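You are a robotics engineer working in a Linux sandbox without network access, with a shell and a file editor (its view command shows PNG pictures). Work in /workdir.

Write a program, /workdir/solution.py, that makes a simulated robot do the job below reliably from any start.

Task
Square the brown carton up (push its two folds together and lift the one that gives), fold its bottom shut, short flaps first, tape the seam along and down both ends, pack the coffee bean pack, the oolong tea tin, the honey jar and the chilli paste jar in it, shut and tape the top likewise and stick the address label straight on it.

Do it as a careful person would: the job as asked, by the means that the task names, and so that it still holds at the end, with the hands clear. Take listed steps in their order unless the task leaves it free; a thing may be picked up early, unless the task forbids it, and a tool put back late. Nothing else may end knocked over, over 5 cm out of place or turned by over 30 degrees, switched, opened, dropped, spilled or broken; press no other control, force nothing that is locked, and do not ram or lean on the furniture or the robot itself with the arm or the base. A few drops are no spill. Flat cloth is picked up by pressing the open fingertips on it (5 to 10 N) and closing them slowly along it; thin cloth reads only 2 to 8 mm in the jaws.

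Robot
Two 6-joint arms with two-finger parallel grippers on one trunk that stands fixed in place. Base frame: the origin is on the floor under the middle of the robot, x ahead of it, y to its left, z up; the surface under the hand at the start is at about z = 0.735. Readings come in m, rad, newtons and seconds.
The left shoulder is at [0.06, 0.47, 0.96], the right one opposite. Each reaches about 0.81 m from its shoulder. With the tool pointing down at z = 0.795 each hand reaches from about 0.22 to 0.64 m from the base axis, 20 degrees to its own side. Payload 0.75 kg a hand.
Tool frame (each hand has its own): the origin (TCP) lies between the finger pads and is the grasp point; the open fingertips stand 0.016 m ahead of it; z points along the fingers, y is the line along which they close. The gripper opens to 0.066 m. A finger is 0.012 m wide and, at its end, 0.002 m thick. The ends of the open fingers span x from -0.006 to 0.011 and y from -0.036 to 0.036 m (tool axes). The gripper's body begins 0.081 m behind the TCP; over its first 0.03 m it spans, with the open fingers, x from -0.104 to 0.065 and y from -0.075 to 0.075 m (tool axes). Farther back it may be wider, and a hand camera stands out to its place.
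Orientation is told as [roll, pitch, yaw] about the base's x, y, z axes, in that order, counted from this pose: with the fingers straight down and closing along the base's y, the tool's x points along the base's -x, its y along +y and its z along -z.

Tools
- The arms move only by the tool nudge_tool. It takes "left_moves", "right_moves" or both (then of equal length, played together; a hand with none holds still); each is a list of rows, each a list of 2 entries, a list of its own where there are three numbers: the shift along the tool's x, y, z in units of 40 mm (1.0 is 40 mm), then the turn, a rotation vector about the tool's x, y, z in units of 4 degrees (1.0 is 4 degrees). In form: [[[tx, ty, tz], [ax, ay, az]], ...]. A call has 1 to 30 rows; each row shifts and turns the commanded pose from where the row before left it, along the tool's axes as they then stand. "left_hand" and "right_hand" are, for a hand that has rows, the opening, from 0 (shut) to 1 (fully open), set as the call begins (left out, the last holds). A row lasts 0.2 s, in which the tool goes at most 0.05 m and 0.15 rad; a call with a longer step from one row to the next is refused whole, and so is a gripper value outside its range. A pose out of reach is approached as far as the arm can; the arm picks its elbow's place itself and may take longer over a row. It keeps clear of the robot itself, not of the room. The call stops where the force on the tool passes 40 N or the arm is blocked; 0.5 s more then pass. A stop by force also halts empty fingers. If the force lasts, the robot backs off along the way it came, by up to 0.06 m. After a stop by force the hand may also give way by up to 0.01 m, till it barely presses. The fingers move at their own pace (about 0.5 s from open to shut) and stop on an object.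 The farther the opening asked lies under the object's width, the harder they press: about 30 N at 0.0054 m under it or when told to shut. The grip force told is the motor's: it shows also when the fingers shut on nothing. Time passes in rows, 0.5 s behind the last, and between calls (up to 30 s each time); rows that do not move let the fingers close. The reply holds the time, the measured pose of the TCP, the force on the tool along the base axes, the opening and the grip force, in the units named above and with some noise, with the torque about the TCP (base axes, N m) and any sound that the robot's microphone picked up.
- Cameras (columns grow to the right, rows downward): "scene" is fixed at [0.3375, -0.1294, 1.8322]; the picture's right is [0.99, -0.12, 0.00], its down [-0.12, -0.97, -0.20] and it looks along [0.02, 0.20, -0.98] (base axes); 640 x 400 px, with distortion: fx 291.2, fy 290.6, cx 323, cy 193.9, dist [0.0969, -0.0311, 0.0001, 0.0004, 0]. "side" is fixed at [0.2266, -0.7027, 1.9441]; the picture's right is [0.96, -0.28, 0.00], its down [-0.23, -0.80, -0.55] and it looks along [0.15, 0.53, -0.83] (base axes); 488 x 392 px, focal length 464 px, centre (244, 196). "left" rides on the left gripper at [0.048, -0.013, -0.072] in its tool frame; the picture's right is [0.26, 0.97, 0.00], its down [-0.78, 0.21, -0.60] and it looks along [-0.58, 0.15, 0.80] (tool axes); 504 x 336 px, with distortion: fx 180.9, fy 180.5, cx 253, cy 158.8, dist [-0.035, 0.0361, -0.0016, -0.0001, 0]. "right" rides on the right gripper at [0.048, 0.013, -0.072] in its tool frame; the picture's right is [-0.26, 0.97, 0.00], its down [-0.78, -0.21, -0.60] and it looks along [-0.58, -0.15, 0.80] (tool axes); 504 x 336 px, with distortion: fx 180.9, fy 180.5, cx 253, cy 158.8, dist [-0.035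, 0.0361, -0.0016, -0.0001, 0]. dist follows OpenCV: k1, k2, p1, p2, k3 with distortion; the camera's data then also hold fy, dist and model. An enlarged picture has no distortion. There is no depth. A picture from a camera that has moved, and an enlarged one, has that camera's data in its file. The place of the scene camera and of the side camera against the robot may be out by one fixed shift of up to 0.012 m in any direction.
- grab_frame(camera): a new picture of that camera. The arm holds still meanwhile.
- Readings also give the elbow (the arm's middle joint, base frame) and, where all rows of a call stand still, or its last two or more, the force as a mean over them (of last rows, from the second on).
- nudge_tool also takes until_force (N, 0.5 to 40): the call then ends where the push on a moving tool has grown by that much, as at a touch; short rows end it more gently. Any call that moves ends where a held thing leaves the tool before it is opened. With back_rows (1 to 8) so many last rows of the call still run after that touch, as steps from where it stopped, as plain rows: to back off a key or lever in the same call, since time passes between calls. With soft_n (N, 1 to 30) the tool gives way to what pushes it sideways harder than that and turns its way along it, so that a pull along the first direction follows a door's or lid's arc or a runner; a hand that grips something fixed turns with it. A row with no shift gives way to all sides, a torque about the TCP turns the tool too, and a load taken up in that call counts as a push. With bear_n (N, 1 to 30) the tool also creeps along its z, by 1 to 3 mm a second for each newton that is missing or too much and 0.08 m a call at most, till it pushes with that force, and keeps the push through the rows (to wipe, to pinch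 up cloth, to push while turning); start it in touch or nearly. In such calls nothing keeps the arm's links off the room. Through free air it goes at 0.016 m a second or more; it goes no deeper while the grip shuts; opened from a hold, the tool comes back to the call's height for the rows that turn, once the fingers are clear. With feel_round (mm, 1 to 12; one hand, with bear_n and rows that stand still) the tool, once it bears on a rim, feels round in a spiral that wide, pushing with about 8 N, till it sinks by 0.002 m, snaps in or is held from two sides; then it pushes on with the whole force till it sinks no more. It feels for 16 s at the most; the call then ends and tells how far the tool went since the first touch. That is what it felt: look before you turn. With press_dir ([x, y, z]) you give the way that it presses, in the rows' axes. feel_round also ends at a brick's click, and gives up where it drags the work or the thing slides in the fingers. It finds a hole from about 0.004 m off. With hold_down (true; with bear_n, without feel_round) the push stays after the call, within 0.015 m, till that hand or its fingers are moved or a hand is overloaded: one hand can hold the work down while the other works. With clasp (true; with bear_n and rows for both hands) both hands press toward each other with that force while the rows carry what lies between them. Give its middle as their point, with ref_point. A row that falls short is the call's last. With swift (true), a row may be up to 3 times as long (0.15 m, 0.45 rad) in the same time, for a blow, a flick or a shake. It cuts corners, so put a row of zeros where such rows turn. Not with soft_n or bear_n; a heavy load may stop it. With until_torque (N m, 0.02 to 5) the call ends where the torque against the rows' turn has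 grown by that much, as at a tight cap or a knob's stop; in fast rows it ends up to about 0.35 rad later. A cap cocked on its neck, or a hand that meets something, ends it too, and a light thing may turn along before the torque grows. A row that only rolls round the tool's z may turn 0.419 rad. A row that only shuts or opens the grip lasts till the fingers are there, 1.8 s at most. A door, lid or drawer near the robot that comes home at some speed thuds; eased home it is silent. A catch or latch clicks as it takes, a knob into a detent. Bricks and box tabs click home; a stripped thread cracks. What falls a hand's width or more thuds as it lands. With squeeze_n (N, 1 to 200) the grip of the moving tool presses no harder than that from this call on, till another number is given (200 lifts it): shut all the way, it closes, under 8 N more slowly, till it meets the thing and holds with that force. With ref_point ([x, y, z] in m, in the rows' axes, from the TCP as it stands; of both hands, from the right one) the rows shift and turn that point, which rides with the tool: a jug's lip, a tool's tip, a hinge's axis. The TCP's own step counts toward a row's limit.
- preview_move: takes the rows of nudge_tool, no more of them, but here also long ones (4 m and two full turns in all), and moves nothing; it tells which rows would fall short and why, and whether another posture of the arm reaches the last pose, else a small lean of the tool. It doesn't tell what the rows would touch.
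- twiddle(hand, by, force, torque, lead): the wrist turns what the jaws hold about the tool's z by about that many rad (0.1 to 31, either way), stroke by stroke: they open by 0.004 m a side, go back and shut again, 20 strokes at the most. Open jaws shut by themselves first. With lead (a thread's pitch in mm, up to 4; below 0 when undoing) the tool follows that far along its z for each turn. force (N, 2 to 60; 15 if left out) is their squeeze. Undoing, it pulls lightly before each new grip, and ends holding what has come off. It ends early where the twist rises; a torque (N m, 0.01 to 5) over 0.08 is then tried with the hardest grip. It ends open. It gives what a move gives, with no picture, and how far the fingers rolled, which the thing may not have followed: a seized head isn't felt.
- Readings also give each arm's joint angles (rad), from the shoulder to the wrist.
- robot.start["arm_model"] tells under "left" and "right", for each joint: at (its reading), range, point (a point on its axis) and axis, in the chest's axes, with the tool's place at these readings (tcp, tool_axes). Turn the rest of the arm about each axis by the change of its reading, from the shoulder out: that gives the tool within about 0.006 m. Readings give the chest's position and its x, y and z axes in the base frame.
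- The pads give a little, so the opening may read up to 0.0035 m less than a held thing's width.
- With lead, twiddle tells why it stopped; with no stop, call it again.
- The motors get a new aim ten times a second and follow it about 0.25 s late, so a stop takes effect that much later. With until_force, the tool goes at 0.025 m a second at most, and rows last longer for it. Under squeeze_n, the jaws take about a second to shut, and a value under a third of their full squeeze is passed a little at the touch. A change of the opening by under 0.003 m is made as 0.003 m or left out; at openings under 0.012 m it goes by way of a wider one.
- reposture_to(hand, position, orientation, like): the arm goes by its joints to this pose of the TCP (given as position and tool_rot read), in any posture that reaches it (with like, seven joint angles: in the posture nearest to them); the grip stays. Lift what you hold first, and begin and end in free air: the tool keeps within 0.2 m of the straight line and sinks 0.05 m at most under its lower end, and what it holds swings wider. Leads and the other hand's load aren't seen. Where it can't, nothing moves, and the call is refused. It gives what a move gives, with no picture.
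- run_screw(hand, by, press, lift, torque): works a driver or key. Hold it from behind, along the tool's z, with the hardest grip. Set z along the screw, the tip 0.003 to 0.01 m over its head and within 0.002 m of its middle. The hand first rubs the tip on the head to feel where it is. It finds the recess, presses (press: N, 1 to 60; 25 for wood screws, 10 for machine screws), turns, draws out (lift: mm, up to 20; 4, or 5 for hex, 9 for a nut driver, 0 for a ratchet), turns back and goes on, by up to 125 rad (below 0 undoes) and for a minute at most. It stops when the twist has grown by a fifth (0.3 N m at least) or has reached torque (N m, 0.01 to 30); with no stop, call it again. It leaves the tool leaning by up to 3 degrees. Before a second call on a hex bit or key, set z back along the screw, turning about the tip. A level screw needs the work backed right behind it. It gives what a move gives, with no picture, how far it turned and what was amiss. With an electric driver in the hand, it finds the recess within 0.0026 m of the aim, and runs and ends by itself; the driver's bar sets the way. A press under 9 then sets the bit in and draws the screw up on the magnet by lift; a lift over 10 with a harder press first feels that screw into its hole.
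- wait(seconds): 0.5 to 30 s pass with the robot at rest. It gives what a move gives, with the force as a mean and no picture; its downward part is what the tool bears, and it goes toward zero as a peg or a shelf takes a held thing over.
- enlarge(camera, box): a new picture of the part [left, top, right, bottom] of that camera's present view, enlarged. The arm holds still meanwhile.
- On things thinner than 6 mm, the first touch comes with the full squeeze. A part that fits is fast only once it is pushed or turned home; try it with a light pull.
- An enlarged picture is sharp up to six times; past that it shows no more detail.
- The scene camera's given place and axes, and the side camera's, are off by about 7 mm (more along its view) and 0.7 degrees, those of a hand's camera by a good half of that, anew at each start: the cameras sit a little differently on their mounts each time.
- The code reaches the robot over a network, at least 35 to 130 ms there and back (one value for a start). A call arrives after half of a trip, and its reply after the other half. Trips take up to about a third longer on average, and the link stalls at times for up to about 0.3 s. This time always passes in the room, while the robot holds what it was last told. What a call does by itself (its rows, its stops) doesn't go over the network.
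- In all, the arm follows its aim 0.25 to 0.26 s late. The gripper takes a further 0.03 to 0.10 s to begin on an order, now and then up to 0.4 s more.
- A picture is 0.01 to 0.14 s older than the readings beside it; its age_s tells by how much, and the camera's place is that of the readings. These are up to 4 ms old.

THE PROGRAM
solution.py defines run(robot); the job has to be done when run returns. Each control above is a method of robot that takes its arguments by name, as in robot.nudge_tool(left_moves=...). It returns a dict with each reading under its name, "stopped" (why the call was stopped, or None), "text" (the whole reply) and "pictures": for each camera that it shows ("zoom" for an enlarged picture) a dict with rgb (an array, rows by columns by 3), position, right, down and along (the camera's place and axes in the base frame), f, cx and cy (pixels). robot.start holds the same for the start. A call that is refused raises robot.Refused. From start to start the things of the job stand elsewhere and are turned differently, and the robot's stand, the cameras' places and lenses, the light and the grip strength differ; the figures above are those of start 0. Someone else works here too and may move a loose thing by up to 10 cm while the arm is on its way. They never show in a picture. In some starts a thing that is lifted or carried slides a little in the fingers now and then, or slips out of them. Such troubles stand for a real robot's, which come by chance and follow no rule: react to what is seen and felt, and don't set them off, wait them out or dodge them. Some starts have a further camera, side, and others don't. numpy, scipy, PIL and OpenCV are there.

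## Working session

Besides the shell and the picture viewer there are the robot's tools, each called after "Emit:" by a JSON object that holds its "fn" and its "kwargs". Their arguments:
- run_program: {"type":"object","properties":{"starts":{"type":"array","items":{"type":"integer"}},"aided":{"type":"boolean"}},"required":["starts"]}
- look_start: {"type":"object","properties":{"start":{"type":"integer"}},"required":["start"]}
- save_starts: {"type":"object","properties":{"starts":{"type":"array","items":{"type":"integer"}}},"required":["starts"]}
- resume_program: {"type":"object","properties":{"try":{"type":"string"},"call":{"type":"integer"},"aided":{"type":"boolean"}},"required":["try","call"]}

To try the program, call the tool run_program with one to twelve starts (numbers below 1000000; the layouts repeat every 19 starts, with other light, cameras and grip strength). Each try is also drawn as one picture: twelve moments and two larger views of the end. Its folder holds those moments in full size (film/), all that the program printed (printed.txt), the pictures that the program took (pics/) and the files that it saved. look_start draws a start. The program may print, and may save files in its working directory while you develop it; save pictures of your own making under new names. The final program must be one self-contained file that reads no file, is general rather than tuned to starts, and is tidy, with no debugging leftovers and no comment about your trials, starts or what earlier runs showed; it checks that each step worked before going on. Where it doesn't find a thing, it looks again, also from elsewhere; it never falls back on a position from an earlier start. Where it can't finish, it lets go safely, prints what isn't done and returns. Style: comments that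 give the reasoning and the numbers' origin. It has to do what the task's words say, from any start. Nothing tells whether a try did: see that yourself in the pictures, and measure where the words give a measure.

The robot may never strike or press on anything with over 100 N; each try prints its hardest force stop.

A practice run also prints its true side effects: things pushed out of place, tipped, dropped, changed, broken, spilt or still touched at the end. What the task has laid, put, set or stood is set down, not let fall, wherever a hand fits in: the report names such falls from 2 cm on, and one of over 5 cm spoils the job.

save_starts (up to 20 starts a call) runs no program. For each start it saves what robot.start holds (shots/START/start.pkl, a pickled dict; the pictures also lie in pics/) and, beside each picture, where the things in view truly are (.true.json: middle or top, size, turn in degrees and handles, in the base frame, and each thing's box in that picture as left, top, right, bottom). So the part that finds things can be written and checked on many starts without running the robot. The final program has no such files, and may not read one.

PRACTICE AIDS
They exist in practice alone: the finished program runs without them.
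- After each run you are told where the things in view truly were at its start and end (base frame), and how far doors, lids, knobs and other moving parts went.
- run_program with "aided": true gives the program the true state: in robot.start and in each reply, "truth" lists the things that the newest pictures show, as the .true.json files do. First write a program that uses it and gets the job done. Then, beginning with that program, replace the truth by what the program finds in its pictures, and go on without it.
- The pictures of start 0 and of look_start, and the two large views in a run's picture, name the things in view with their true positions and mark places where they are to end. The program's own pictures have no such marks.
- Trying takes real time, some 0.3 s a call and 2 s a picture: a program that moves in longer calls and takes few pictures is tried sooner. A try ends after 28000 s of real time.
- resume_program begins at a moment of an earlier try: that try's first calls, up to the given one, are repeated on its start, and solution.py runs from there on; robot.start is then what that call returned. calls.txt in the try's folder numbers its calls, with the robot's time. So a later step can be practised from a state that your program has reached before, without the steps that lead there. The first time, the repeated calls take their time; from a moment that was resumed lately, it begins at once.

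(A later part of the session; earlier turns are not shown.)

```bash
cd /workdir && cat src/d_steps.py
```

```text
# --------------------------------------------------------------------- steps

POINT = vec(0, 0, TIP)
SIDE = {"left": 1, "right": -1}
ROLLS = ((1, 1), (-1, -1), (1, -1), (-1, 1))
GUN_GRASP = vec(-0.073, -0.026, 0.004), rot_z(np.pi) @ DOWN
GUN_BALLS = np.array([[0.027 * np.cos(a), 0.027 * np.sin(a), 0, 0.027] for a in np.arange(8) * np.pi / 4]
                     + [[u, -0.026, 0, 0.022] for u in (-0.11, -0.145, -0.175)]
                     + [[0.07, -0.035, 0, 0.025], [0.1, -0.055, 0, 0.022]])
FINGER_ENDS = np.array([[x, y, TIP] for x in (-0.006, 0.007) for y in (-0.035, -0.033, 0.033, 0.035)])
LEFT_CORNER = vec(-0.005, 0.033, TIP)
# wall angle; left hand: height, roll, tilt, swing, lean
AT_FOLD = np.array([(20, 0, -15, 28, 45, 0), (30, 0.003, -8, 28, 60, 4), (45, 0.005, 0, 22, 85, 18),
                    (60, 0.005, 0, 10, 90, 28), (75, 0.005, 0, 0, 90, 35), (88, 0.005, 0, 0, 90, 40)])
# wall angle, left push, right push
PUSHES = np.array([(2, 0.009, 0.005), (7, 0.016, 0.012), (12, 0.022, 0.018), (20, 0.021, 0.017), (30, 0.008, 0.011), (45, 0.004, 0.009), (60, 0.002, 0.008)])
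ALONG = 0, -0.03, 0.03


def left_at_fold(along, angle, gap):
    low, roll, tilt, swing, lean = (np.interp(angle, AT_FOLD[:, 0], column) for column in AT_FOLD.T[1:])
    across = rot_z(-swing * DEG) @ -Y
    axes = rot_x(-lean * DEG) @ axes_zy(across * np.tan(tilt * DEG) - Z, -across) @ rot_y(roll * DEG)
    return posed(axes, LEFT_CORNER, vec(along, gap, low - ((FINGER_ENDS - LEFT_CORNER) @ axes[2]).min()))


def outer_tip(roll):
    return vec(0, -0.033 * roll, TIP)


def right_fold(along, angle, reach=0.15):
    return vec(along, -0.22, CARD) + rot_x(-angle * DEG) @ -Y * reach


def right_at_fold(along, angle, gap, roll):
    return posed(axes_zx(Y * np.tan(15 * DEG) - Z, -X * roll), outer_tip(roll), right_fold(along, angle, 0.152 + gap))


def astride(along, angle, gap, press, roll, tilt, pitch):
    axes = rot_y(-pitch * DEG) @ axes_zx(Y * np.tan(tilt * DEG) - Z, -X * roll)
    fold = right_fold(along, angle)
    edge = fold + rot_x(-angle * DEG) @ -Z * CARD
    ends = (FINGER_ENDS[FINGER_ENDS[:, 1] * roll > 0] - outer_tip(roll)) @ axes[2]
    z = max(fold[2] + CARD - press - ends.min(), 0.004)
    slope = min(-axes[1, 2] / axes[2, 2], 1 / np.tan(angle * DEG))
    return posed(axes, outer_tip(roll), vec(along, edge[1] + max(edge[2] - z, 0) * slope - gap, z))


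def aimed(head, dip, roll):
    return axes_zx(rot_z(head * DEG) @ rot_y(dip * DEG) @ X, roll * Z)


def tip_at(frame, axes, at):
    return compose(frame, posed(axes, POINT, at))


def drawn_back(pose, distance):
    return shifted(pose, -pose[1][:, 2] * distance)


def flap_push(top, out, head, along, roll, angles, steepest=50):
    return [tip_at(top, aimed(head, np.clip(28 + a / 4, 28, steepest), roll),
                   on_flap(out, a, 0.06 - 0.008 * np.clip(a / 90, 0, 1)) + along) for a in angles]


def by_hand(stops):
    """Routes out of a list of stops, each a pose for both hands."""
    return {hand: [stop[hand] for stop in stops] for hand in HANDS}


class Job:
    def __init__(self, rig, eyes):
        self.rig, self.eyes = rig, eyes

    def begin(self, name, options, routes_of, what, opening, skip=()):
        """Looks at a thing and takes the hands to the start of the best of its routes: anew, if it has moved by then."""
        for _ in range(4):
            pose = self.eyes.look(name)
            option, routes = self.rig.enter(options, partial(routes_of, pose), what, (name, *skip), opening)
            if not self.eyes.moved(name):
                self.rig.settle(*routes, rounds=3)
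                return pose, option, routes
        raise Trouble(f"the {name} does not stay in its place")

    def play(self, routes, first, last=None, **how):
        return self.rig.move({hand: route[first:last] for hand, route in routes.items()}, **how)

    def park(self, *hands):
        """Takes hands out to their own side, where they hide nothing from the scene camera."""
        rig = self.rig
        for hand in hands:
            side = SIDE[hand]
            rig.enter((0.8, 0, 1.6), lambda yaw: {hand: [(vec(0.14, 0.7 * side, 1.12), rot_z(yaw * side) @ DOWN)] * 2}, "park")

    def get_ready(self):
        """Calibrates arms and cameras against each other, and finds the things."""
        rig, cameras = self.rig, self.eyes.cameras
        # Until then the hands' places are some centimetres in doubt: they keep over all that stands on the table.
        rig.room.put("all", BASE, (vec(0.6, 0, 0.78), vec(0.6, 1, 0.05)), (vec(0.8, 0, 0.87), vec(0.17, 0.8, 0.17)),
                     (vec(0.8, 0.8, 1), vec(0.31, 0.29, 1)))
        self.park(*HANDS)
        table, heights = self.eyes.take_stock()
        looks = []
        for hand in HANDS:
            for q in cameras.POSTURES:
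                if rig.gaps(hand, [q], HANDS)[0] > 0.015:
                    rig.travel(hand, q)
                    looks.append((hand, *cameras.from_hand(hand), rig.arms[hand].way.copy()))
            self.park(hand)
        sights, left = cameras.calibrate(table, heights, looks)
        if left > 0.4 * DEG or min(sum(sight[0] == hand for sight in sights) for hand in HANDS) < 6:
            raise Trouble("the cameras do not agree on where the arms are")
        rig.room.remove("all")
        self.eyes.take_stock()

    def work_place(self, height, taping=False):
        at = {name: pose[0][1] for name, pose in self.eyes.at.items()}
        clear = max(0.02, at["label"] + 0.4 if height < 0.9 else 0)
        y = clear if taping else min(clear, 0.09, min(at[name] for name in GOODS) - 0.31)
        x = max(0.4, self.eyes.corner[0] + 0.085)
        return vec(x, max(y, at["gun"] + 0.2, x - 0.415), height), np.eye(3)

    # ------------------------------------------------------------ squaring

    def make_room(self):
        """Slides the flat carton, under two fingertips, to where both hands fit at its folds."""
        rig, eyes = self.rig, self.eyes
        fold = Y * FLAT[1] - Z * FLAT[2], np.eye(3)
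        folds = np.array([[x, y, 0, 0] for x in np.linspace(-FLAT[0], FLAT[0], 26) for y in (-FLAT[1], FLAT[1])])
        hands = np.concatenate([balls_at(pose, hand_balls(MAX_OPENING)) for along in ALONG for stop in ((2, 0.006), (30, -0.008))
                                for pose in (compose(fold, left_at_fold(along, *stop)), compose(fold, right_at_fold(along, *stop, 1)))])

        def gaps(flats, balls):
            return rig.room.gaps(np.array([balls_at(flat, balls) for flat in flats]), ("carton", "table"))

        def fit(flats):
            return np.minimum(gaps(flats, hands).reshape(len(flats), len(ALONG), -1).min(2).max(1), 0.012)

        def target(flat):
            changes = np.array(list(product(np.arange(-4, 6) * 0.015, np.arange(-4, 6) * 0.01, np.arange(-6, 7) * 3 * DEG)))
            flats = [nudged(flat, change) for change in changes]
            x, yaw = flat[0][0] + changes[:, 0], heading(flat[1][:, 0]) + changes[:, 2]
            worth = (fit(flats) + np.minimum(gaps(flats, folds).min(1) - 0.005, 0) - np.abs(np.clip(x, max(0.365, eyes.corner[0] + 0.1), 0.47) - x)
                     - 0.03 * (np.hypot(*changes.T[:2]) + np.abs(x - 0.45) / 2) - 0.005 * (np.abs(changes[:, 2]) + np.abs(yaw)))
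            return flats[worth.argmax()]

        def routes_of(_, option):
            dip, rolls = option
            flat = eyes.at["carton"]
            stops = [(flat, 0.04), (flat, 0.006), (flat, -0.008), (to, -0.008), (to, 0.04)]
            return {hand: [posed(aimed(-55 * side, dip, roll), POINT, place(pose, vec(-0.03, 0.15 * side, up + 0.005 - 0.002 * side)))
                           for pose, up in stops] for (hand, side), roll in zip(SIDE.items(), rolls)}

        for _ in range(3):
            eyes.look("carton")
            flat = eyes.at["carton"]
            P('   FIT', fit([flat]))  # DEV
            if fit([flat])[0] > 0.008 and flat[0][0] > 0.355:
                return
            to = target(flat)
            if max(apart(flat, to)) < 0.001:
                return
            P('   SLIDE', np.round((to[0] - flat[0]) * 1000), round((heading(to[1][:, 0]) - heading(flat[1][:, 0])) / DEG), fit([to]))  # DEV
            _, _, routes = self.begin("carton", [(82, rolls) for rolls in ROLLS], routes_of, "slide the flat carton", 0, ("table",))
            self.play(routes, 1, 2, step=0.012)
            self.play(routes, 2, 4, step=0.005)
            self.play(routes, 4, step=0.012)
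            eyes.enter("carton", to)
            self.park(*HANDS)

    def square(self):
        for higher in (0, -0.001, 0.0005, 0, -0.001, 0, 0, 0):
            self.eyes.look("carton")
            if self.eyes.carton.skew < 8:
                return
            if self.eyes.carton.skew > 83:
                self.squeeze(higher)
            else:
                self.open_out()
            self.park(*HANDS)
        raise Trouble("the carton does not open")

    def squeeze(self, higher):
        rig, eyes = self.rig, self.eyes
        raised = {hand: 0.0 for hand in HANDS}

        def hands(option, angle, gap=None, up=0.0):
            shift, along, roll = option
            fold = shifted(eyes.carton.left_fold(), -Y * shift * max(angle - 25, 0) / 35)
            gaps = [-np.interp(angle, PUSHES[:, 0], push) if gap is None else gap for push in PUSHES.T[1:]]
            poses = left_at_fold(along, angle, gaps[0]), right_at_fold(along, angle, gaps[1], roll)
            poses = shifted(poses[0], Z * 0.25 * max(-gaps[0] - 0.008, 0)), poses[1]
            return {hand: shifted(compose(fold, pose), Z * (raised[hand] + up)) for hand, pose in zip(HANDS, poses)}

        def routes_of(_, option):
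            return by_hand([hands(option, 2, 0.008, 0.05), hands(option, 2, 0.006)] + [hands(option, a) for a in PUSHES[:, 0]]
                           + [hands(option, *stop) for stop in ((45, -0.005), (30, -0.005), (20, -0.004), (20, 0.008), (20, 0.01, 0.06))])

        _, option, _ = self.begin("carton", list(product((0, 0.03, 0.06, 0.09), ALONG, (1, -1))), routes_of, "squeeze the folds", MAX_OPENING, ("table",))
        points = {"left": LEFT_CORNER, "right": outer_tip(option[2])}

        def span():
            return norm(np.subtract(*(place(rig.pose(hand), points[hand]) for hand in HANDS)))

        rig.move(hands(option, 2, 0.007, 0.012), step=0.015)
        rig.settle(*HANDS)
        touch = hands(option, 2, 0.006)
        touch["right"] = shifted(touch["right"], -Z * 0.0082)
        rig.move({hand: shifted(pose, -Z * 0.004) for hand, pose in touch.items()}, step=0.005)
        for hand, more in (("left", -0.001), ("right", higher)):
            raised[hand] = np.clip(place(rig.pose(hand), points[hand])[2] - place(touch[hand], points[hand])[2], -0.003, 0.003) + more
        rig.move(hands(option, 2, 0.003), step=0.005)
        rig.settle("right", point=points["right"], within=vec(0.002, 0.0015, 0.0007), rounds=8)
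        rig.move({"left": hands(option, 2, -0.007)["left"]}, step=0.004)
        routes = routes_of(None, option)
        self.play(routes, 2, 3, step=0.004)
        flat = span()
        P('   FLAT', round(flat * 1000, 1), np.round([raised[hand] * 1000 for hand in HANDS], 1), [np.round(rig.miss(hand, points[hand]) * 1000, 1) for hand in HANDS])  # DEV
        held = flat > 0.361 and self.play(routes, 3, 6, step=0.005)
        P('   SPAN', round(span() * 1000, 1), [np.round(rig.miss(hand, points[hand]) * 1000, 1) for hand in HANDS], [rig.force(hand) for hand in HANDS])  # DEV
        self.eyes.note("20")  # DEV
        if DRY: held, flat = True, span() + 0.005  # DEV
        if held and 0.002 < flat - span() < 0.012:
            self.play(routes, 6, 9, step=0.006)
            self.eyes.note("60")  # DEV
            self.play(routes, 9, step=0.008)
            eyes.expect(**lying_at(eyes.carton.left_fold(), 72))
        else:
            rig.move(by_hand([hands(option, *stop) for stop in ((12, -0.008), (1, -0.005), (2, 0.006), (2, 0.008, 0.05))]), step=0.006)

    def open_out(self):
        rig, eyes = self.rig, self.eyes

        def end_of(shift):
            at = eyes.carton.left_fold()[0]
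            return vec(np.clip(0.462 - 0.05 * (at[1] - shift), at[0] - 0.04, at[0] + 0.105), at[1] - shift, TABLE), np.eye(3)

        def routes_of(_, option):
            shift, along, roll, tilt, pitch = option
            start = np.clip(87 - eyes.carton.skew, 10, 80)

            def hands(t, angle, gap, press, up=0.0):
                fold = shifted(between(eyes.carton.left_fold(), end_of(shift), t), Z * up)
                late = np.clip((angle - 60) / 60, 0, 1)
                return {"left": compose(fold, left_at_fold(along, angle, gap + 0.004 * np.sin(angle * DEG))),
                        "right": compose(fold, astride(along, angle, gap, press, roll, 22 + (tilt - 22) * late, pitch * t))}

            stops = [(0, start, 0.012, 0, 0.05), (0, start, 0.012, 0), (0, start, -0.005, -0.004)]
            stops += [(t ** 1.5, start + (86 - start) * t, 0.002 * t - 0.005, -0.006 * (1 - t)) for t in np.linspace(0.2, 1, 5)] + [(1, 90, -0.001, 0.005)]
            routes = by_hand([hands(*stop) for stop in stops])
            routes["left"] += [shifted(routes["left"][-1], away) for away in (Y * 0.015, vec(0, 0.02, 0.1))]
            stops = [(a, 0, 0.005) for a in (100, 110, 120, 130, 138)] + [(a, 0, 0.002) for a in (125, 110, 100)] + [(90, 0.003, -0.003), (86, 0.008, -0.045)]
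            routes["right"] += [hands(1, *stop)["right"] for stop in stops]
            return routes

        def is_free(shift):
            walls = [[x, y + np.cos(angle * DEG) * r, np.sin(angle * DEG) * r, 0.012] for y, angle in ((0, 43), (-0.22, 100))
                     for x in np.linspace(-0.13, 0.13, 10) for r in np.linspace(0.03, 0.155, 7)]
            return end_of(shift)[0][1] > 0.03 and rig.room.gaps(balls_at(end_of(shift), np.array(walls)), ("carton", "table")).min() > 0

        wanted = eyes.carton.left_fold()[0][1] - 0.11 - self.work_place(1)[0][1]
        shifts = sorted(filter(is_free, np.arange(0, 0.125, 0.015)), key=lambda s: abs(s - wanted)) or [0.06]
        options = [(shift, along, *right) for shift in shifts for along in ALONG for right in ((1, 18, 25), (1, 30, 25), (1, 22, 0), (-1, 22, 25))]
        _, option, routes = self.begin("carton", options, routes_of, "open the carton out", MAX_OPENING, ("table",))
        self.play(routes, 1, 2, step=0.012)
        rig.settle(*HANDS, rounds=2)
        self.play(routes, 2, 9, step=0.006)
        self.eyes.note("90", 0)  # DEV
        rig.move({"left": routes["left"][9:]}, step=0.015)
        eyes.expect(**lying_at(end_of(option[0]), 0))
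        self.park("left")
        self.eyes.note("alone")  # DEV
        rig.move({"right": routes["right"][9:14]}, step=0.006)
        self.eyes.note("137")  # DEV
        rig.move({"right": routes["right"][14:]}, step=0.007)
        eyes.expect(**lying_at(end_of(option[0]), 3))

    # --------------------------------------------------------------- flaps
< truncated lines 281-435 >
...move({"right": gun(0.025, ROLLER_RADIUS - 0.018, lean - 5)}, step=0.006)
        self.eyes.note("rolled")  # DEV
        rig.move({"right": [gun(0.01, 0.04, lean - 5), gun(-0.1, 0.1, lean - 5)]}, step=0.012)
        self.feel_gun()
        rig.move({"left": shifted(rig.goal("left"), Z * 0.09 + Y * 0.03)}, step=0.015)

    # ------------------------------------------------------ moving the carton

    def push(self, plan, opening=0):
        """Two fingertips on the walls slide and turn the carton. plan(top) gives the touches, each (wall's normal,
        place along it), the angle and the shift."""
        def routes_of(top, option):
            dip, rolls = option
            touches, angle, shift = plan(top)
            touches = sorted(touches, key=lambda t: -(rot_z(angle / 2) @ top[1] @ (t[0] * vec(WIDE, LONG, 0) + t[1]))[1])

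            def tips(t, gap, up):
                axes = rot_z(angle * t) @ top[1]
                swivel = heading(axes[:, 0]) / DEG if opening else 0
                return {hand: posed(aimed(swivel - 90 * side, dip, roll), POINT, top[0] + shift * t + Z * up + axes @ (
                            along + out * (vec(WIDE, LONG, 0) + CARD / 2 + gap + 0.005 + 0.007 * abs((axes @ out)[0]))))
                        for (hand, side), roll, (out, along) in zip(SIDE.items(), rolls, touches)}

            stops = [(0, 0.012, 0.04), (0, 0.012, -0.018)] + [(t, 0, -0.018) for t in np.linspace(0, 1, 9)]
            return by_hand([tips(*stop) for stop in stops + [(1, 0.012, -0.018), (1, 0.015, 0.04)]])

        top, _, routes = self.begin("carton", [(dip, rolls) for dip in (55, 45, 36, 28) for rolls in ROLLS], routes_of, "move the carton", opening)
        self.play(routes, 1, 3, step=0.015)
        self.play(routes, 3, step=0.012)
        _, angle, shift = plan(top)
        self.eyes.expect(top=(top[0] + shift, rot_z(angle) @ top[1]))

    def turn(self, out, yaw, to):
        """Turns the carton to the heading `yaw`, by pushing on two walls like a spanner."""
        def plan(top):
            angle = wrap(yaw - heading(top[1][:, 0]))
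            along = np.cross(Z, out) * np.sign(angle) * (0.06 if out[0] else 0.045)
            return [(out, along), (-out, -along)], angle, (to[0] - top[0]) * (X + Y)

        self.push(plan)

    def turn_round(self, to):
        self.turn(X, 100 * DEG, to)
        self.turn(Y, np.pi, to)
        at, axes = self.eyes.carton.top
        self.eyes.expect(top=(at, axes @ rot_z(np.pi)))

    def shove(self, to):
        def off(top):
            return (to[0] - top[0]) * (X + Y), -heading(top[1][:, 0])

        for _ in range(4):
            shift, askew = off(self.eyes.look("carton"))
            out = -np.sign(shift[0]) * X
            if abs(askew) > 25 * DEG:
                self.turn(Y, 0, to)
            elif abs(shift[1]) > 0.015 or abs(askew) > 6 * DEG:
                self.push(lambda top: ([(Y, 0 * X), (-Y, 0 * X)], off(top)[1], off(top)[0] * Y), MAX_OPENING)
            elif abs(shift[0]) > 0.015:
                self.push(lambda top: ([(out, Y * 0.08), (out, -Y * 0.08)], off(top)[1], off(top)[0] * X))
            else:
                return

    def lay_down(self, at):
        """Takes the carton, which stands on its top flaps, by its end walls and lays it down, those flaps to the robot."""
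        rig = self.rig
        pivot = vec(-0.058, 0, -0.026)
        edge = vec(WIDE + CARD / 2, 0, -2 * HALF_HIGH - FLAP)

        def routes_of(top, roll):
            start, end = place(top, edge) * vec(1, 1, 0), vec(at[0] - HALF_HIGH - FLAP, at[1], 0)

            def hands(angle, gap, up):
                t = min(angle / 55, 1)
                axes = rot_z(heading(top[1][:, 0]) * (1 - t))
                middle = start + (end - start) * t + Z * (TABLE + up) + axes @ rot_y(angle * DEG) @ (pivot - edge)
                return {hand: tip_at((middle, axes), axes_zx(-Y * side - Z * np.tan(6 * DEG), rot_y((angle + roll) * DEG) @ X),
                                     Y * side * (LONG + CARD / 2 + 0.001 + gap)) for hand, side in SIDE.items()}

            stops = [(0, 0.025, 0.03), (0, 0.008, 0), (0, -0.009, 0)] + [(a, -0.009, 0.006) for a in (5, 15, 25, 35, 45, 55)]
            stops += [(a, -0.009, 0.002) for a in (65, 75, 85)] + [(90, -0.009, -0.002), (90, 0.012, 0), (90, 0.02, 0.08)]
            return by_hand([hands(*stop) for stop in stops])

        _, _, routes = self.begin("carton", (0, 30, 45, -30), routes_of, "lay the carton down", 0)
        self.play(routes, 1, 2, step=0.015)
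        rig.settle(*HANDS, rounds=2)
        self.play(routes, 2, 3, step=0.005)
        self.play(routes, 3, 9, step=0.008, turn=0.06)
        self.eyes.note("55")  # DEV
        self.play(routes, 9, 13, step=0.008, turn=0.06)
        self.play(routes, 13)
        self.eyes.expect(**lying_at((vec(at[0], at[1] + LONG, TABLE), np.eye(3)), 0), upper=(0,) * 4, lower=(90,) * 4)

    @staticmethod
    def pinches(top, lean, across, rolls, back=0.0, angle=0):
        """Both hands at the short flaps; the fingers lean toward -x of the carton and the flaps are turned by angle."""
        z = -Z * np.cos(lean * DEG) - X * np.sin(lean * DEG)
        return {hand: compose(top, with_flap(Y * side, angle, (vec(across, side * LONG, 0.046) - z * back, axes_zy(z, roll * Y))))
                for (hand, side), roll in zip(SIDE.items(), rolls)}

    def stand_up(self, height):
        """Pinches the short flaps of the lying carton and stands it up, those flaps on top at `height`."""
        rig = self.rig

        def upright(top, x):
            return vec(x, top[0][1], height), rot_z(heading(top[1][:, 1]) - np.pi / 2)

        def routes_of(top, option):
            lean, x, spread = option
            end = upright(top, x)

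            def carried(t):
                at, axes = between(top, end, t)
                low = (WIDE + CARD / 2) * np.cos(t * np.pi / 2) + (height - TABLE) * np.sin(t * np.pi / 2)
                return vec(*at[:2], TABLE + low + 0.018), axes

            stops = [(top, 0.06, 0), (top, 0, 0)] + [(carried(t), 0, spread * t) for t in np.linspace(0, 1, 9)]
            return by_hand([self.pinches(box, lean, 0.022, ROLLS[0], *stop) for box, *stop in stops + [(shifted(end, -Z * 0.001), 0, spread)]]
                           + [self.pinches(end, 0, 0, ROLLS[0], back, spread * 0.7) for back in (0.02, 0.055)])

        places = [x for x in (0.38, 0.36, 0.34, 0.32, 0.3, 0.4) if x > self.eyes.corner[0] + 0.03]
        options = [(lean, x, spread) for spread in (0, -12, -24) for x in places for lean in (27, 20, 35, 14)]
        top, option, routes = self.begin("carton", options, routes_of, "stand the carton up", 0.035)
        self.play(routes, 1, 2, step=0.012)
        rig.settle(*HANDS)
        rig.grip({hand: 0 for hand in HANDS})
        self.eyes.note("pinched")  # DEV
        self.play(routes, 2, 11, step=0.015, turn=0.07)
        self.eyes.note("air")  # DEV
        self.play(routes, 11, 12, step=0.004)
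        rig.grip({hand: 0.025 for hand in HANDS})
        self.play(routes, 12, step=0.015)
        self.eyes.expect(top=upright(top, option[1]), upper=(0, 0, option[2] * 0.46, option[2] * 0.46))

    def carry(self, to, splay=0):
        """Carries the open carton by its short flaps to the pose `to`, and bends them outward if asked."""
        rig = self.rig

        def routes_of(top, option):
            lean, rolls = option
            stops = [(top, 0.055, 0), (top, 0, 0), (shifted(top, Z * 0.012), 0, 0), (shifted(to, Z * 0.012), 0, 0), (to, 0, 0)]
            stops += [(to, 0, splay * t) for t in (0.25, 0.5, 0.75, 1, 0.75, 0.55)] + [(to, 0.06, splay * 0.55)]
            return by_hand([self.pinches(box, lean, 0, rolls, back, angle) for box, back, angle in stops])

        _, _, routes = self.begin("carton", [(lean, rolls) for lean in (-20, -30, -10, -40) for rolls in ROLLS[:2]], routes_of, "carry the carton", 0.03)
        self.play(routes, 1, 2, step=0.012)
        rig.settle(*HANDS, rounds=2)
        rig.grip({hand: 0 for hand in HANDS})
        self.play(routes, 2, 4, step=0.012)
        self.play(routes, 4, 11, step=0.006, turn=0.07)
        rig.grip({hand: 0.025 for hand in HANDS})
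        self.play(routes, 11, step=0.015)
        self.eyes.expect(top=to, upper=(0, 0, splay * 0.46, splay * 0.46))

    # ------------------------------------------------------ goods and label

    def pack(self, name):
        rig, top = self.rig, self.eyes.look("carton")
        width, length, height, slot = GOODS[name]
        floor = TABLE + 0.008 - top[0][2]
        grasp = vec(0, 0, height - 0.017)
        slide = 0.0 if slot > 0.05 else 0.011

        def routes_of(item, option):
            tilt, roll, yaw = option

            def tool(frame, at, least=-90):
                axes = axes_zx(rot_x(-max(tilt, least) * DEG) @ -Z, roll * Y)
                return compose(frame, posed(axes, vec(0, 0, TIP - 0.004), at + grasp))

            here = item[0], item[1] @ rot_z(yaw * DEG)
            over = min(slot + 0.08, 0.05)
            way = [tool(here, Z * up) for up in (0.05, 0, 0.095)]
            way += [tool((0.6 * here[0] * (X + Y) + 0.4 * top[0] * (X + Y) + Z * top[0][2], between(here, top, 0.5)[1]), Z * 0.085)]
            way += [tool(top, vec(0, over + 0.07, 0.085), 15), tool(top, vec(0, over, 0.08), 20), tool(top, vec(0, slot + slide, -0.01), 0)]
            way += [tool(top, vec(0, t, floor + up)) for t, up in (
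                (slot + slide, 0.045), (slot + slide, 0.004), (slot, 0.003), (slot, -0.001), (slot, 0.03))]
            return {"left": way + [tool(top, vec(0, over, 0.03), 15)]}

        yaws = range(0, 360, 30) if width == length else (0, 180)
        options = [(tilt, roll, yaw) for tilt in (10, 20, 0, 30, -12) for roll in (1, -1) for yaw in yaws]
        _, _, routes = self.begin(name, options, routes_of, "pack the " + name, width + 0.012, ("right",))
        self.play(routes, 1, 2, step=0.012)
        rig.settle("left", rounds=2)
        rig.grip({"left": 0}, rows=5, squeeze_n=15)
        self.play(routes, 2, 3, step=0.015)
        self.play(routes, 3, 7, step=0.018)
        rig.settle("left", rounds=3)
        self.play(routes, 7, 10, step=0.008)
        rig.settle("left", rounds=1)
        self.play(routes, 10, 11, step=0.002)
        self.eyes.note("down")  # DEV
        rig.grip({"left": width + 0.008}, squeeze_n=200)
        self.play(routes, 11, step=0.012)
        self.eyes.enter(name, compose(top, (vec(0, slot, floor), np.eye(3))))

    def stick_label(self):
        rig, arm = self.rig, self.rig.arms["right"]
        middle = vec(-0.034, 0, CARD)

        def pinch(frame, at, dip, roll, head=0):
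            return tip_at(frame, axes_zy(rot_z(head * DEG) @ rot_y(dip * DEG) @ X, roll * Z), at)

        def taking(label, option):
            ahead = rot_z(option[2] * DEG) @ X
            return {"right": [pinch(label, vec(-0.044, 0, z) - ahead * back, *option) for back, z in ((0.03, 0.0065), (0, 0.0005), (0, 0.006), (0, 0.1))]}

        def laying(top, option):
            return {"right": [pinch(top, middle + vec(0, y, z), *option[:2], option[2] + 90) for y, z in ((-0.06, 0.13), (-0.07, 0.085), (-0.044, 0.019))]}

        options = [(dip, roll, head) for head in (0, -20, 20, -35, 35) for dip in (42, 35) for roll in (1, -1)]
        options = [option for option in options if rig.merit("right", laying(self.eyes.carton.top, option)["right"], ("carton", *HANDS))[0] > 0.45]
        _, option, routes = self.begin("label", options, taking, "take the label", 0.025)
        self.play(routes, 1, 2, step=0.008)
        rig.settle("right", rounds=3)
        self.play(routes, 2, 3, step=0.002, opening={"right": 0})
        rig.grip({"right": 0})
        self.play(routes, 3, step=0.006)
        self.eyes.note("label up")  # DEV
        tool = rig.goal("right")
        arm.load = balls_at(invert(tool), np.array([[*place(tool, POINT) + vec(0.6, 0, -0.8) * r, 0.035] for r in (0.03, 0.06, 0.085)]))

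        top, _, routes = self.begin("carton", [option], laying, "lay the label on", None, ("table",))
        self.play(routes, 1, step=0.006)
        arm.load = NO_BALLS
        rig.settle("right", rounds=2)
        self.eyes.note("label laid")  # DEV

        def tip(side, x, y, z, roll):
            return tip_at(top, aimed(-90 * side, 60, roll), middle + vec(x, y * side, z))

        def dabs(roll):
            return {"left": [tip(1, 0, 0.045, 0.03, roll)] + [tip(1, 0, y, z, roll) for y in (0.045, 0.022, 0) for z in (0.008, -0.008, 0.008)]}

        _, routes = rig.enter((1, -1), dabs, "press the label", ("carton", "right", *GOODS), 0)
        rig.settle("left", rounds=2)
        self.play(routes, 1, -1, step=0.006)
        rig.grip({"right": 0.012})
        rig.move({"right": drawn_back(rig.goal("right"), 0.02)}, step=0.004)
        rig.move({"right": drawn_back(rig.goal("right"), 0.05)}, step=0.01)
        rig.move({"left": shifted(rig.goal("left"), Z * 0.04)}, step=0.01)
        self.eyes.note("label free")  # DEV

        def strokes(rolls):
            stops = [(0, 0.012, 0.03)] + [(x, y, z) for x in (0, -0.027, 0.027) for y, z in ((0.007, 0.008), (0.007, -0.008), (0.052, -0.008), (0.052, 0.008))]
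            return {hand: [tip(side, *stop, roll) for stop in stops + [(0.027, 0.06, 0.06)]] for (hand, side), roll in zip(SIDE.items(), rolls)}

        _, routes = rig.enter(ROLLS, strokes, "smooth the label", ("carton", *GOODS), 0)
        rig.settle(*HANDS, rounds=2)
        self.play(routes, 1, step=0.008)

    # ----------------------------------------------------------- the whole job

    def tape(self, to):
        for half in range(2):
            if half:
                self.turn_round(to)
            self.shove(to)
            self.hold()
            self.take_gun()
            self.strip()
            self.return_gun()
            self.eyes.stage(f"strip{half}")  # DEV

    def steps(self):
        inverted, upright = self.work_place(0.912), self.work_place(0.838)
        return [("room", self.make_room), ("square", self.square), ("up1", partial(self.stand_up, 0.912)), ("carry1", partial(self.carry, inverted)),
                ("short1", self.fold_short), ("long1", self.fold_long), ("tape1", partial(self.tape, inverted)),
                ("lay", partial(self.lay_down, vec(0.47, inverted[0][1], 0))), ("up2", partial(self.stand_up, 0.838)),
                ("carry2", partial(self.carry, upright, -70)), ("splay", partial(self.bend_long, 0, -70, -26)),
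                ("park", partial(self.park, "right")), *((name.split()[0], partial(self.pack, name)) for name in GOODS),
                ("packed", partial(self.rig.room.remove, *GOODS)), ("unsplay", partial(self.bend_long, -26, 9, -3)), ("short2", partial(self.fold_short, -50)), ("long2", self.fold_long),
                ("tape2", partial(self.tape, self.work_place(0.838, True))), ("back", partial(self.shove, upright)), ("label", self.stick_label), ("end", partial(self.park, *HANDS))]
```

```bash
cd /workdir && sed -n 275,440p src/d_steps.py
```

```text
        rig.move({"right": routes["right"][9:14]}, step=0.006)
        self.eyes.note("137")  # DEV
        rig.move({"right": routes["right"][14:]}, step=0.007)
        eyes.expect(**lying_at(end_of(option[0]), 3))

    # --------------------------------------------------------------- flaps

    def fold_short(self, start=-25):
        def routes_of(top, rolls):
            return {hand: flap_push(top, Y * side, -90 * side, 0, roll, (start, 0, 30, 60, 90, 97, 70, 25), 45)
                    for (hand, side), roll in zip(SIDE.items(), rolls)}

        _, _, routes = self.begin("carton", ROLLS, routes_of, "fold the short flaps", 0)
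        self.play(routes, 1, 6, step=0.01)
        self.play(routes, 6, step=0.015)
        self.eyes.expect(upper=(*self.eyes.carton.upper[:2], 46, 46))

    def fold_long(self):
        rig = self.rig

        def fork(angle, roll):
            return posed(aimed(-90, 45, roll), POINT, on_flap(Y, angle, 0.035, 0.006) + X * WIDE)

        def routes_of(top, rolls):
            right = [tip_at(top, aimed(90, 45, rolls[1]), on_flap(-Y, a, 0.05, 0.006) - X * 0.03) for a in (-10, 36, 66, 93)]
            left = [shifted(fork(-10, rolls[0]), Y * 0.03)] + [fork(a, rolls[0]) for a in (30, 60, 87)]
            return {"left": [compose(top, p) for p in left + [with_flap(X, 40, left[-1])]], "right": right}

        top, rolls, routes = self.begin("carton", ROLLS, routes_of, "take the far flap", 0.025)
        rig.grip({"right": 0}, rows=1)
        self.play(routes, 1, 4, step=0.008)
        rig.settle(*HANDS, rounds=2)
        rig.grip({"left": 0})
        self.eyes.note("forked")  # DEV

        def turned(*angles):
            return [compose(top, with_flap(X, a, fork(87, rolls[0]))) for a in angles]

        rig.move({"left": turned(10, 20, 30, 41)}, step=0.005, turn=0.06)
        rig.move({"right": shifted(rig.goal("right"), top[1] @ vec(-0.01, -0.08, 0.05))}, step=0.015)
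        self.eyes.expect(upper=(35, 0, 87, 50))
        self.eyes.note("right off")  # DEV

        def near(option):
            return {"right": flap_push(top, -X, option[0], Y * 0.055, option[1], (-25, 0, 25, 50, 70, 90))}

        _, routes = rig.enter([(head, roll) for head in (50, 60, 40, 70) for roll in (-1, 1)], near, "fold the near flap", ("carton", "left"), 0)
        rig.settle("right", rounds=3)
        self.play(routes, 1, step=0.008)
        rig.move({"right": shifted(rig.goal("right"), -Z * 0.02)}, step=0.008)
        self.eyes.note("near shut")  # DEV
        rig.move({"left": turned(25, 10)}, step=0.008)
        rig.grip({"left": 0.022}, rows=2)
        rig.move({"left": drawn_back(rig.goal("left"), 0.09)}, step=0.012)
        self.eyes.expect(upper=(15, 90, 90, 90))

        def far(option):
            return {"left": flap_push(top, X, option[0], Y * 0.088, option[1], (-22, 0, 25, 50, 70, 90, 100))}

        _, pushed = rig.enter([(head, roll) for head in (-110, -100, -90, -80) for roll in (-1, 1)], far, "fold the far flap", ("carton", "right"), 0)
        rig.settle("left", rounds=3)
        self.play(pushed, 1, step=0.008)
        self.eyes.note("far shut")  # DEV
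        rig.move({"right": routes["right"][:2:-1], "left": pushed["left"][5:2:-1]}, step=0.012)
        rig.move({hand: shifted(rig.goal(hand), Z * 0.05 + Y * side * 0.05) for hand, side in SIDE.items()})
        self.eyes.expect(upper=(48, 48, 60, 60))

    def bend_long(self, start, end, rest):
        """Two fingertips push the long flaps from the angle `start` to `end`; the pushes cancel, so the carton stays."""
        sense = np.sign(start - end)

        def routes_of(top, option):
            dip, rolls = option
            arc = [(a, 0.06) for a in np.r_[start + 18 * sense, np.linspace(start, end, 5), np.linspace(end, start, 4)[1:3]]]
            return {hand: [shifted(tip_at(top, aimed(-90 * side, dip, roll), on_flap(X * side, a, r, -0.007 * sense) + Y * side * 0.004), Z * up)
                           for (a, r), up in zip([arc[0]] + arc + [arc[-1]], [0.045] + [0] * len(arc) + [0.06])]
                    for (hand, side), roll in zip(SIDE.items(), rolls)}

        _, _, routes = self.begin("carton", [(dip, rolls) for dip in (50, 42) for rolls in ROLLS], routes_of, "bend the long flaps", 0)
        self.play(routes, 1, 7, step=0.008)
        self.play(routes, 7, step=0.012)
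        self.eyes.expect(upper=(rest, rest, *self.eyes.carton.upper[2:]))

    # -------------------------------------------------------------- taping

    def hold(self):
        def routes_of(top, option):
            on = tip_at(top, aimed(-90, *option), vec(0, 0.072, CARD))
            return {"left": [shifted(on, Z * 0.075), shifted(on, -Z * 0.018)]}

        _, _, routes = self.begin("carton", [(dip, roll) for dip in (55, 48) for roll in (1, -1)], routes_of, "hold the flaps", MAX_OPENING)
        self.play(routes, 1, step=0.008)
        self.eyes.expect(upper=(90,) * 4)

    def take_gun(self):
        rig = self.rig

        def routes_of(gun, _):
            return {"right": [shifted(compose(gun, GUN_GRASP), Z * up) for up in (0.07, 0, 0.04, 0.16)]}

        self.gun_place, _, routes = self.begin("gun", [0], routes_of, "take the tape gun", 0.04)
        self.play(routes, 1, 2, step=0.012)
        rig.settle("right")
        rig.grip({"right": 0}, rows=5)
        self.play(routes, 2, step=0.015)
        rig.room.remove("gun")
        self.grasp = GUN_GRASP
        self.feel_gun()

    def feel_gun(self):
        self.grasp = self.eyes.gun_in_hand(self.grasp)
        self.rig.arms["right"].load = balls_at(invert(self.grasp), GUN_BALLS)

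    def return_gun(self):
        rig = self.rig
        droop = np.arctan2(self.grasp[1][0, 2], -self.grasp[1][2, 2])
        nose = vec(ROLLER[0] + ROLLER_RADIUS, 0, -0.029)

        def down(angle):
            at = nose + rot_y(angle) @ (self.grasp[0] * vec(1, 1, 0) + Z * GUN_GRASP[0][2] - nose)
            return compose(self.gun_place, (at, GUN_GRASP[1]))

        rig.enter([0], lambda _: {"right": [shifted(down(droop), Z * 0.04)] * 2}, "put the tape gun back")
        rig.settle("right", rounds=3)
        rig.move({"right": [down(droop * t) for t in (1, 0.75, 0.5, 0.25, 0.05)]}, step=0.01)
        rig.move({"right": shifted(down(0), -Z * 0.002)}, step=0.004)
        rig.grip({"right": 0.04})
        rig.arms["right"].load = NO_BALLS
        rig.move({"right": shifted(rig.goal("right"), Z * 0.1)})
        self.eyes.enter("gun", self.gun_place)

    def strip(self):
        rig, top = self.rig, self.eyes.look("carton")
        wall = -(LONG + CARD / 2 + ROLLER_RADIUS)

        def gun(s, z, lean):
            u = -Z * np.cos(lean * DEG) - Y * np.sin(lean * DEG)
            return compose(top, compose(posed(np.c_[u, np.cross(u, X), -X], ROLLER, vec(0, s, z + CARD)), self.grasp))

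        def up_the_wall(lean):
            return {"right": [gun(wall - 0.025, -0.035, lean), gun(wall + 0.014, -0.035, lean), gun(wall, 0.03, lean)]}

        def along_the_top(lean):
            return {"right": [gun(-0.104, 0.03, lean), gun(-0.104, 0, lean), gun(0.025, 0, lean - 5)]}

        lean, _ = rig.enter((-56, -50, -62), up_the_wall, "tape the wall", ("carton", "table", "left"))
        rig.settle("right", rounds=3)
        self.feel_gun()
        rig.move({"right": gun(wall - 0.01, -0.035, lean)}, step=0.012)
        rig.settle("right", rounds=2)
        rig.move({"right": gun(wall + 0.014, -0.035, lean)}, step=0.005)
        self.eyes.note("on wall")  # DEV
        rig.move({"right": gun(wall + 0.014, 0.003, lean)}, step=0.005)
        rig.move({"right": [gun(wall - 0.006, 0.0, lean), gun(wall - 0.004, 0.03, lean)]}, step=0.01)
        lean, _, tracks = rig.choose((-5, 5, -15), along_the_top, "tape the top", ("carton", "left"))
        rig.swing("right", tracks["right"][0], place(invert(self.grasp), ROLLER))
        self.feel_gun()
        rig.move({"right": gun(-0.104, 0.022, lean)})
        rig.settle("right", rounds=2)
        rig.move({"right": gun(-0.104, ROLLER_RADIUS - 0.018, lean)}, step=0.005)
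        rig.move({"right": gun(0.025, ROLLER_RADIUS - 0.018, lean - 5)}, step=0.006)
        self.eyes.note("rolled")  # DEV
        rig.move({"right": [gun(0.01, 0.04, lean - 5), gun(-0.1, 0.1, lean - 5)]}, step=0.012)
        self.feel_gun()
        rig.move({"left": shifted(rig.goal("left"), Z * 0.09 + Y * 0.03)}, step=0.015)
```

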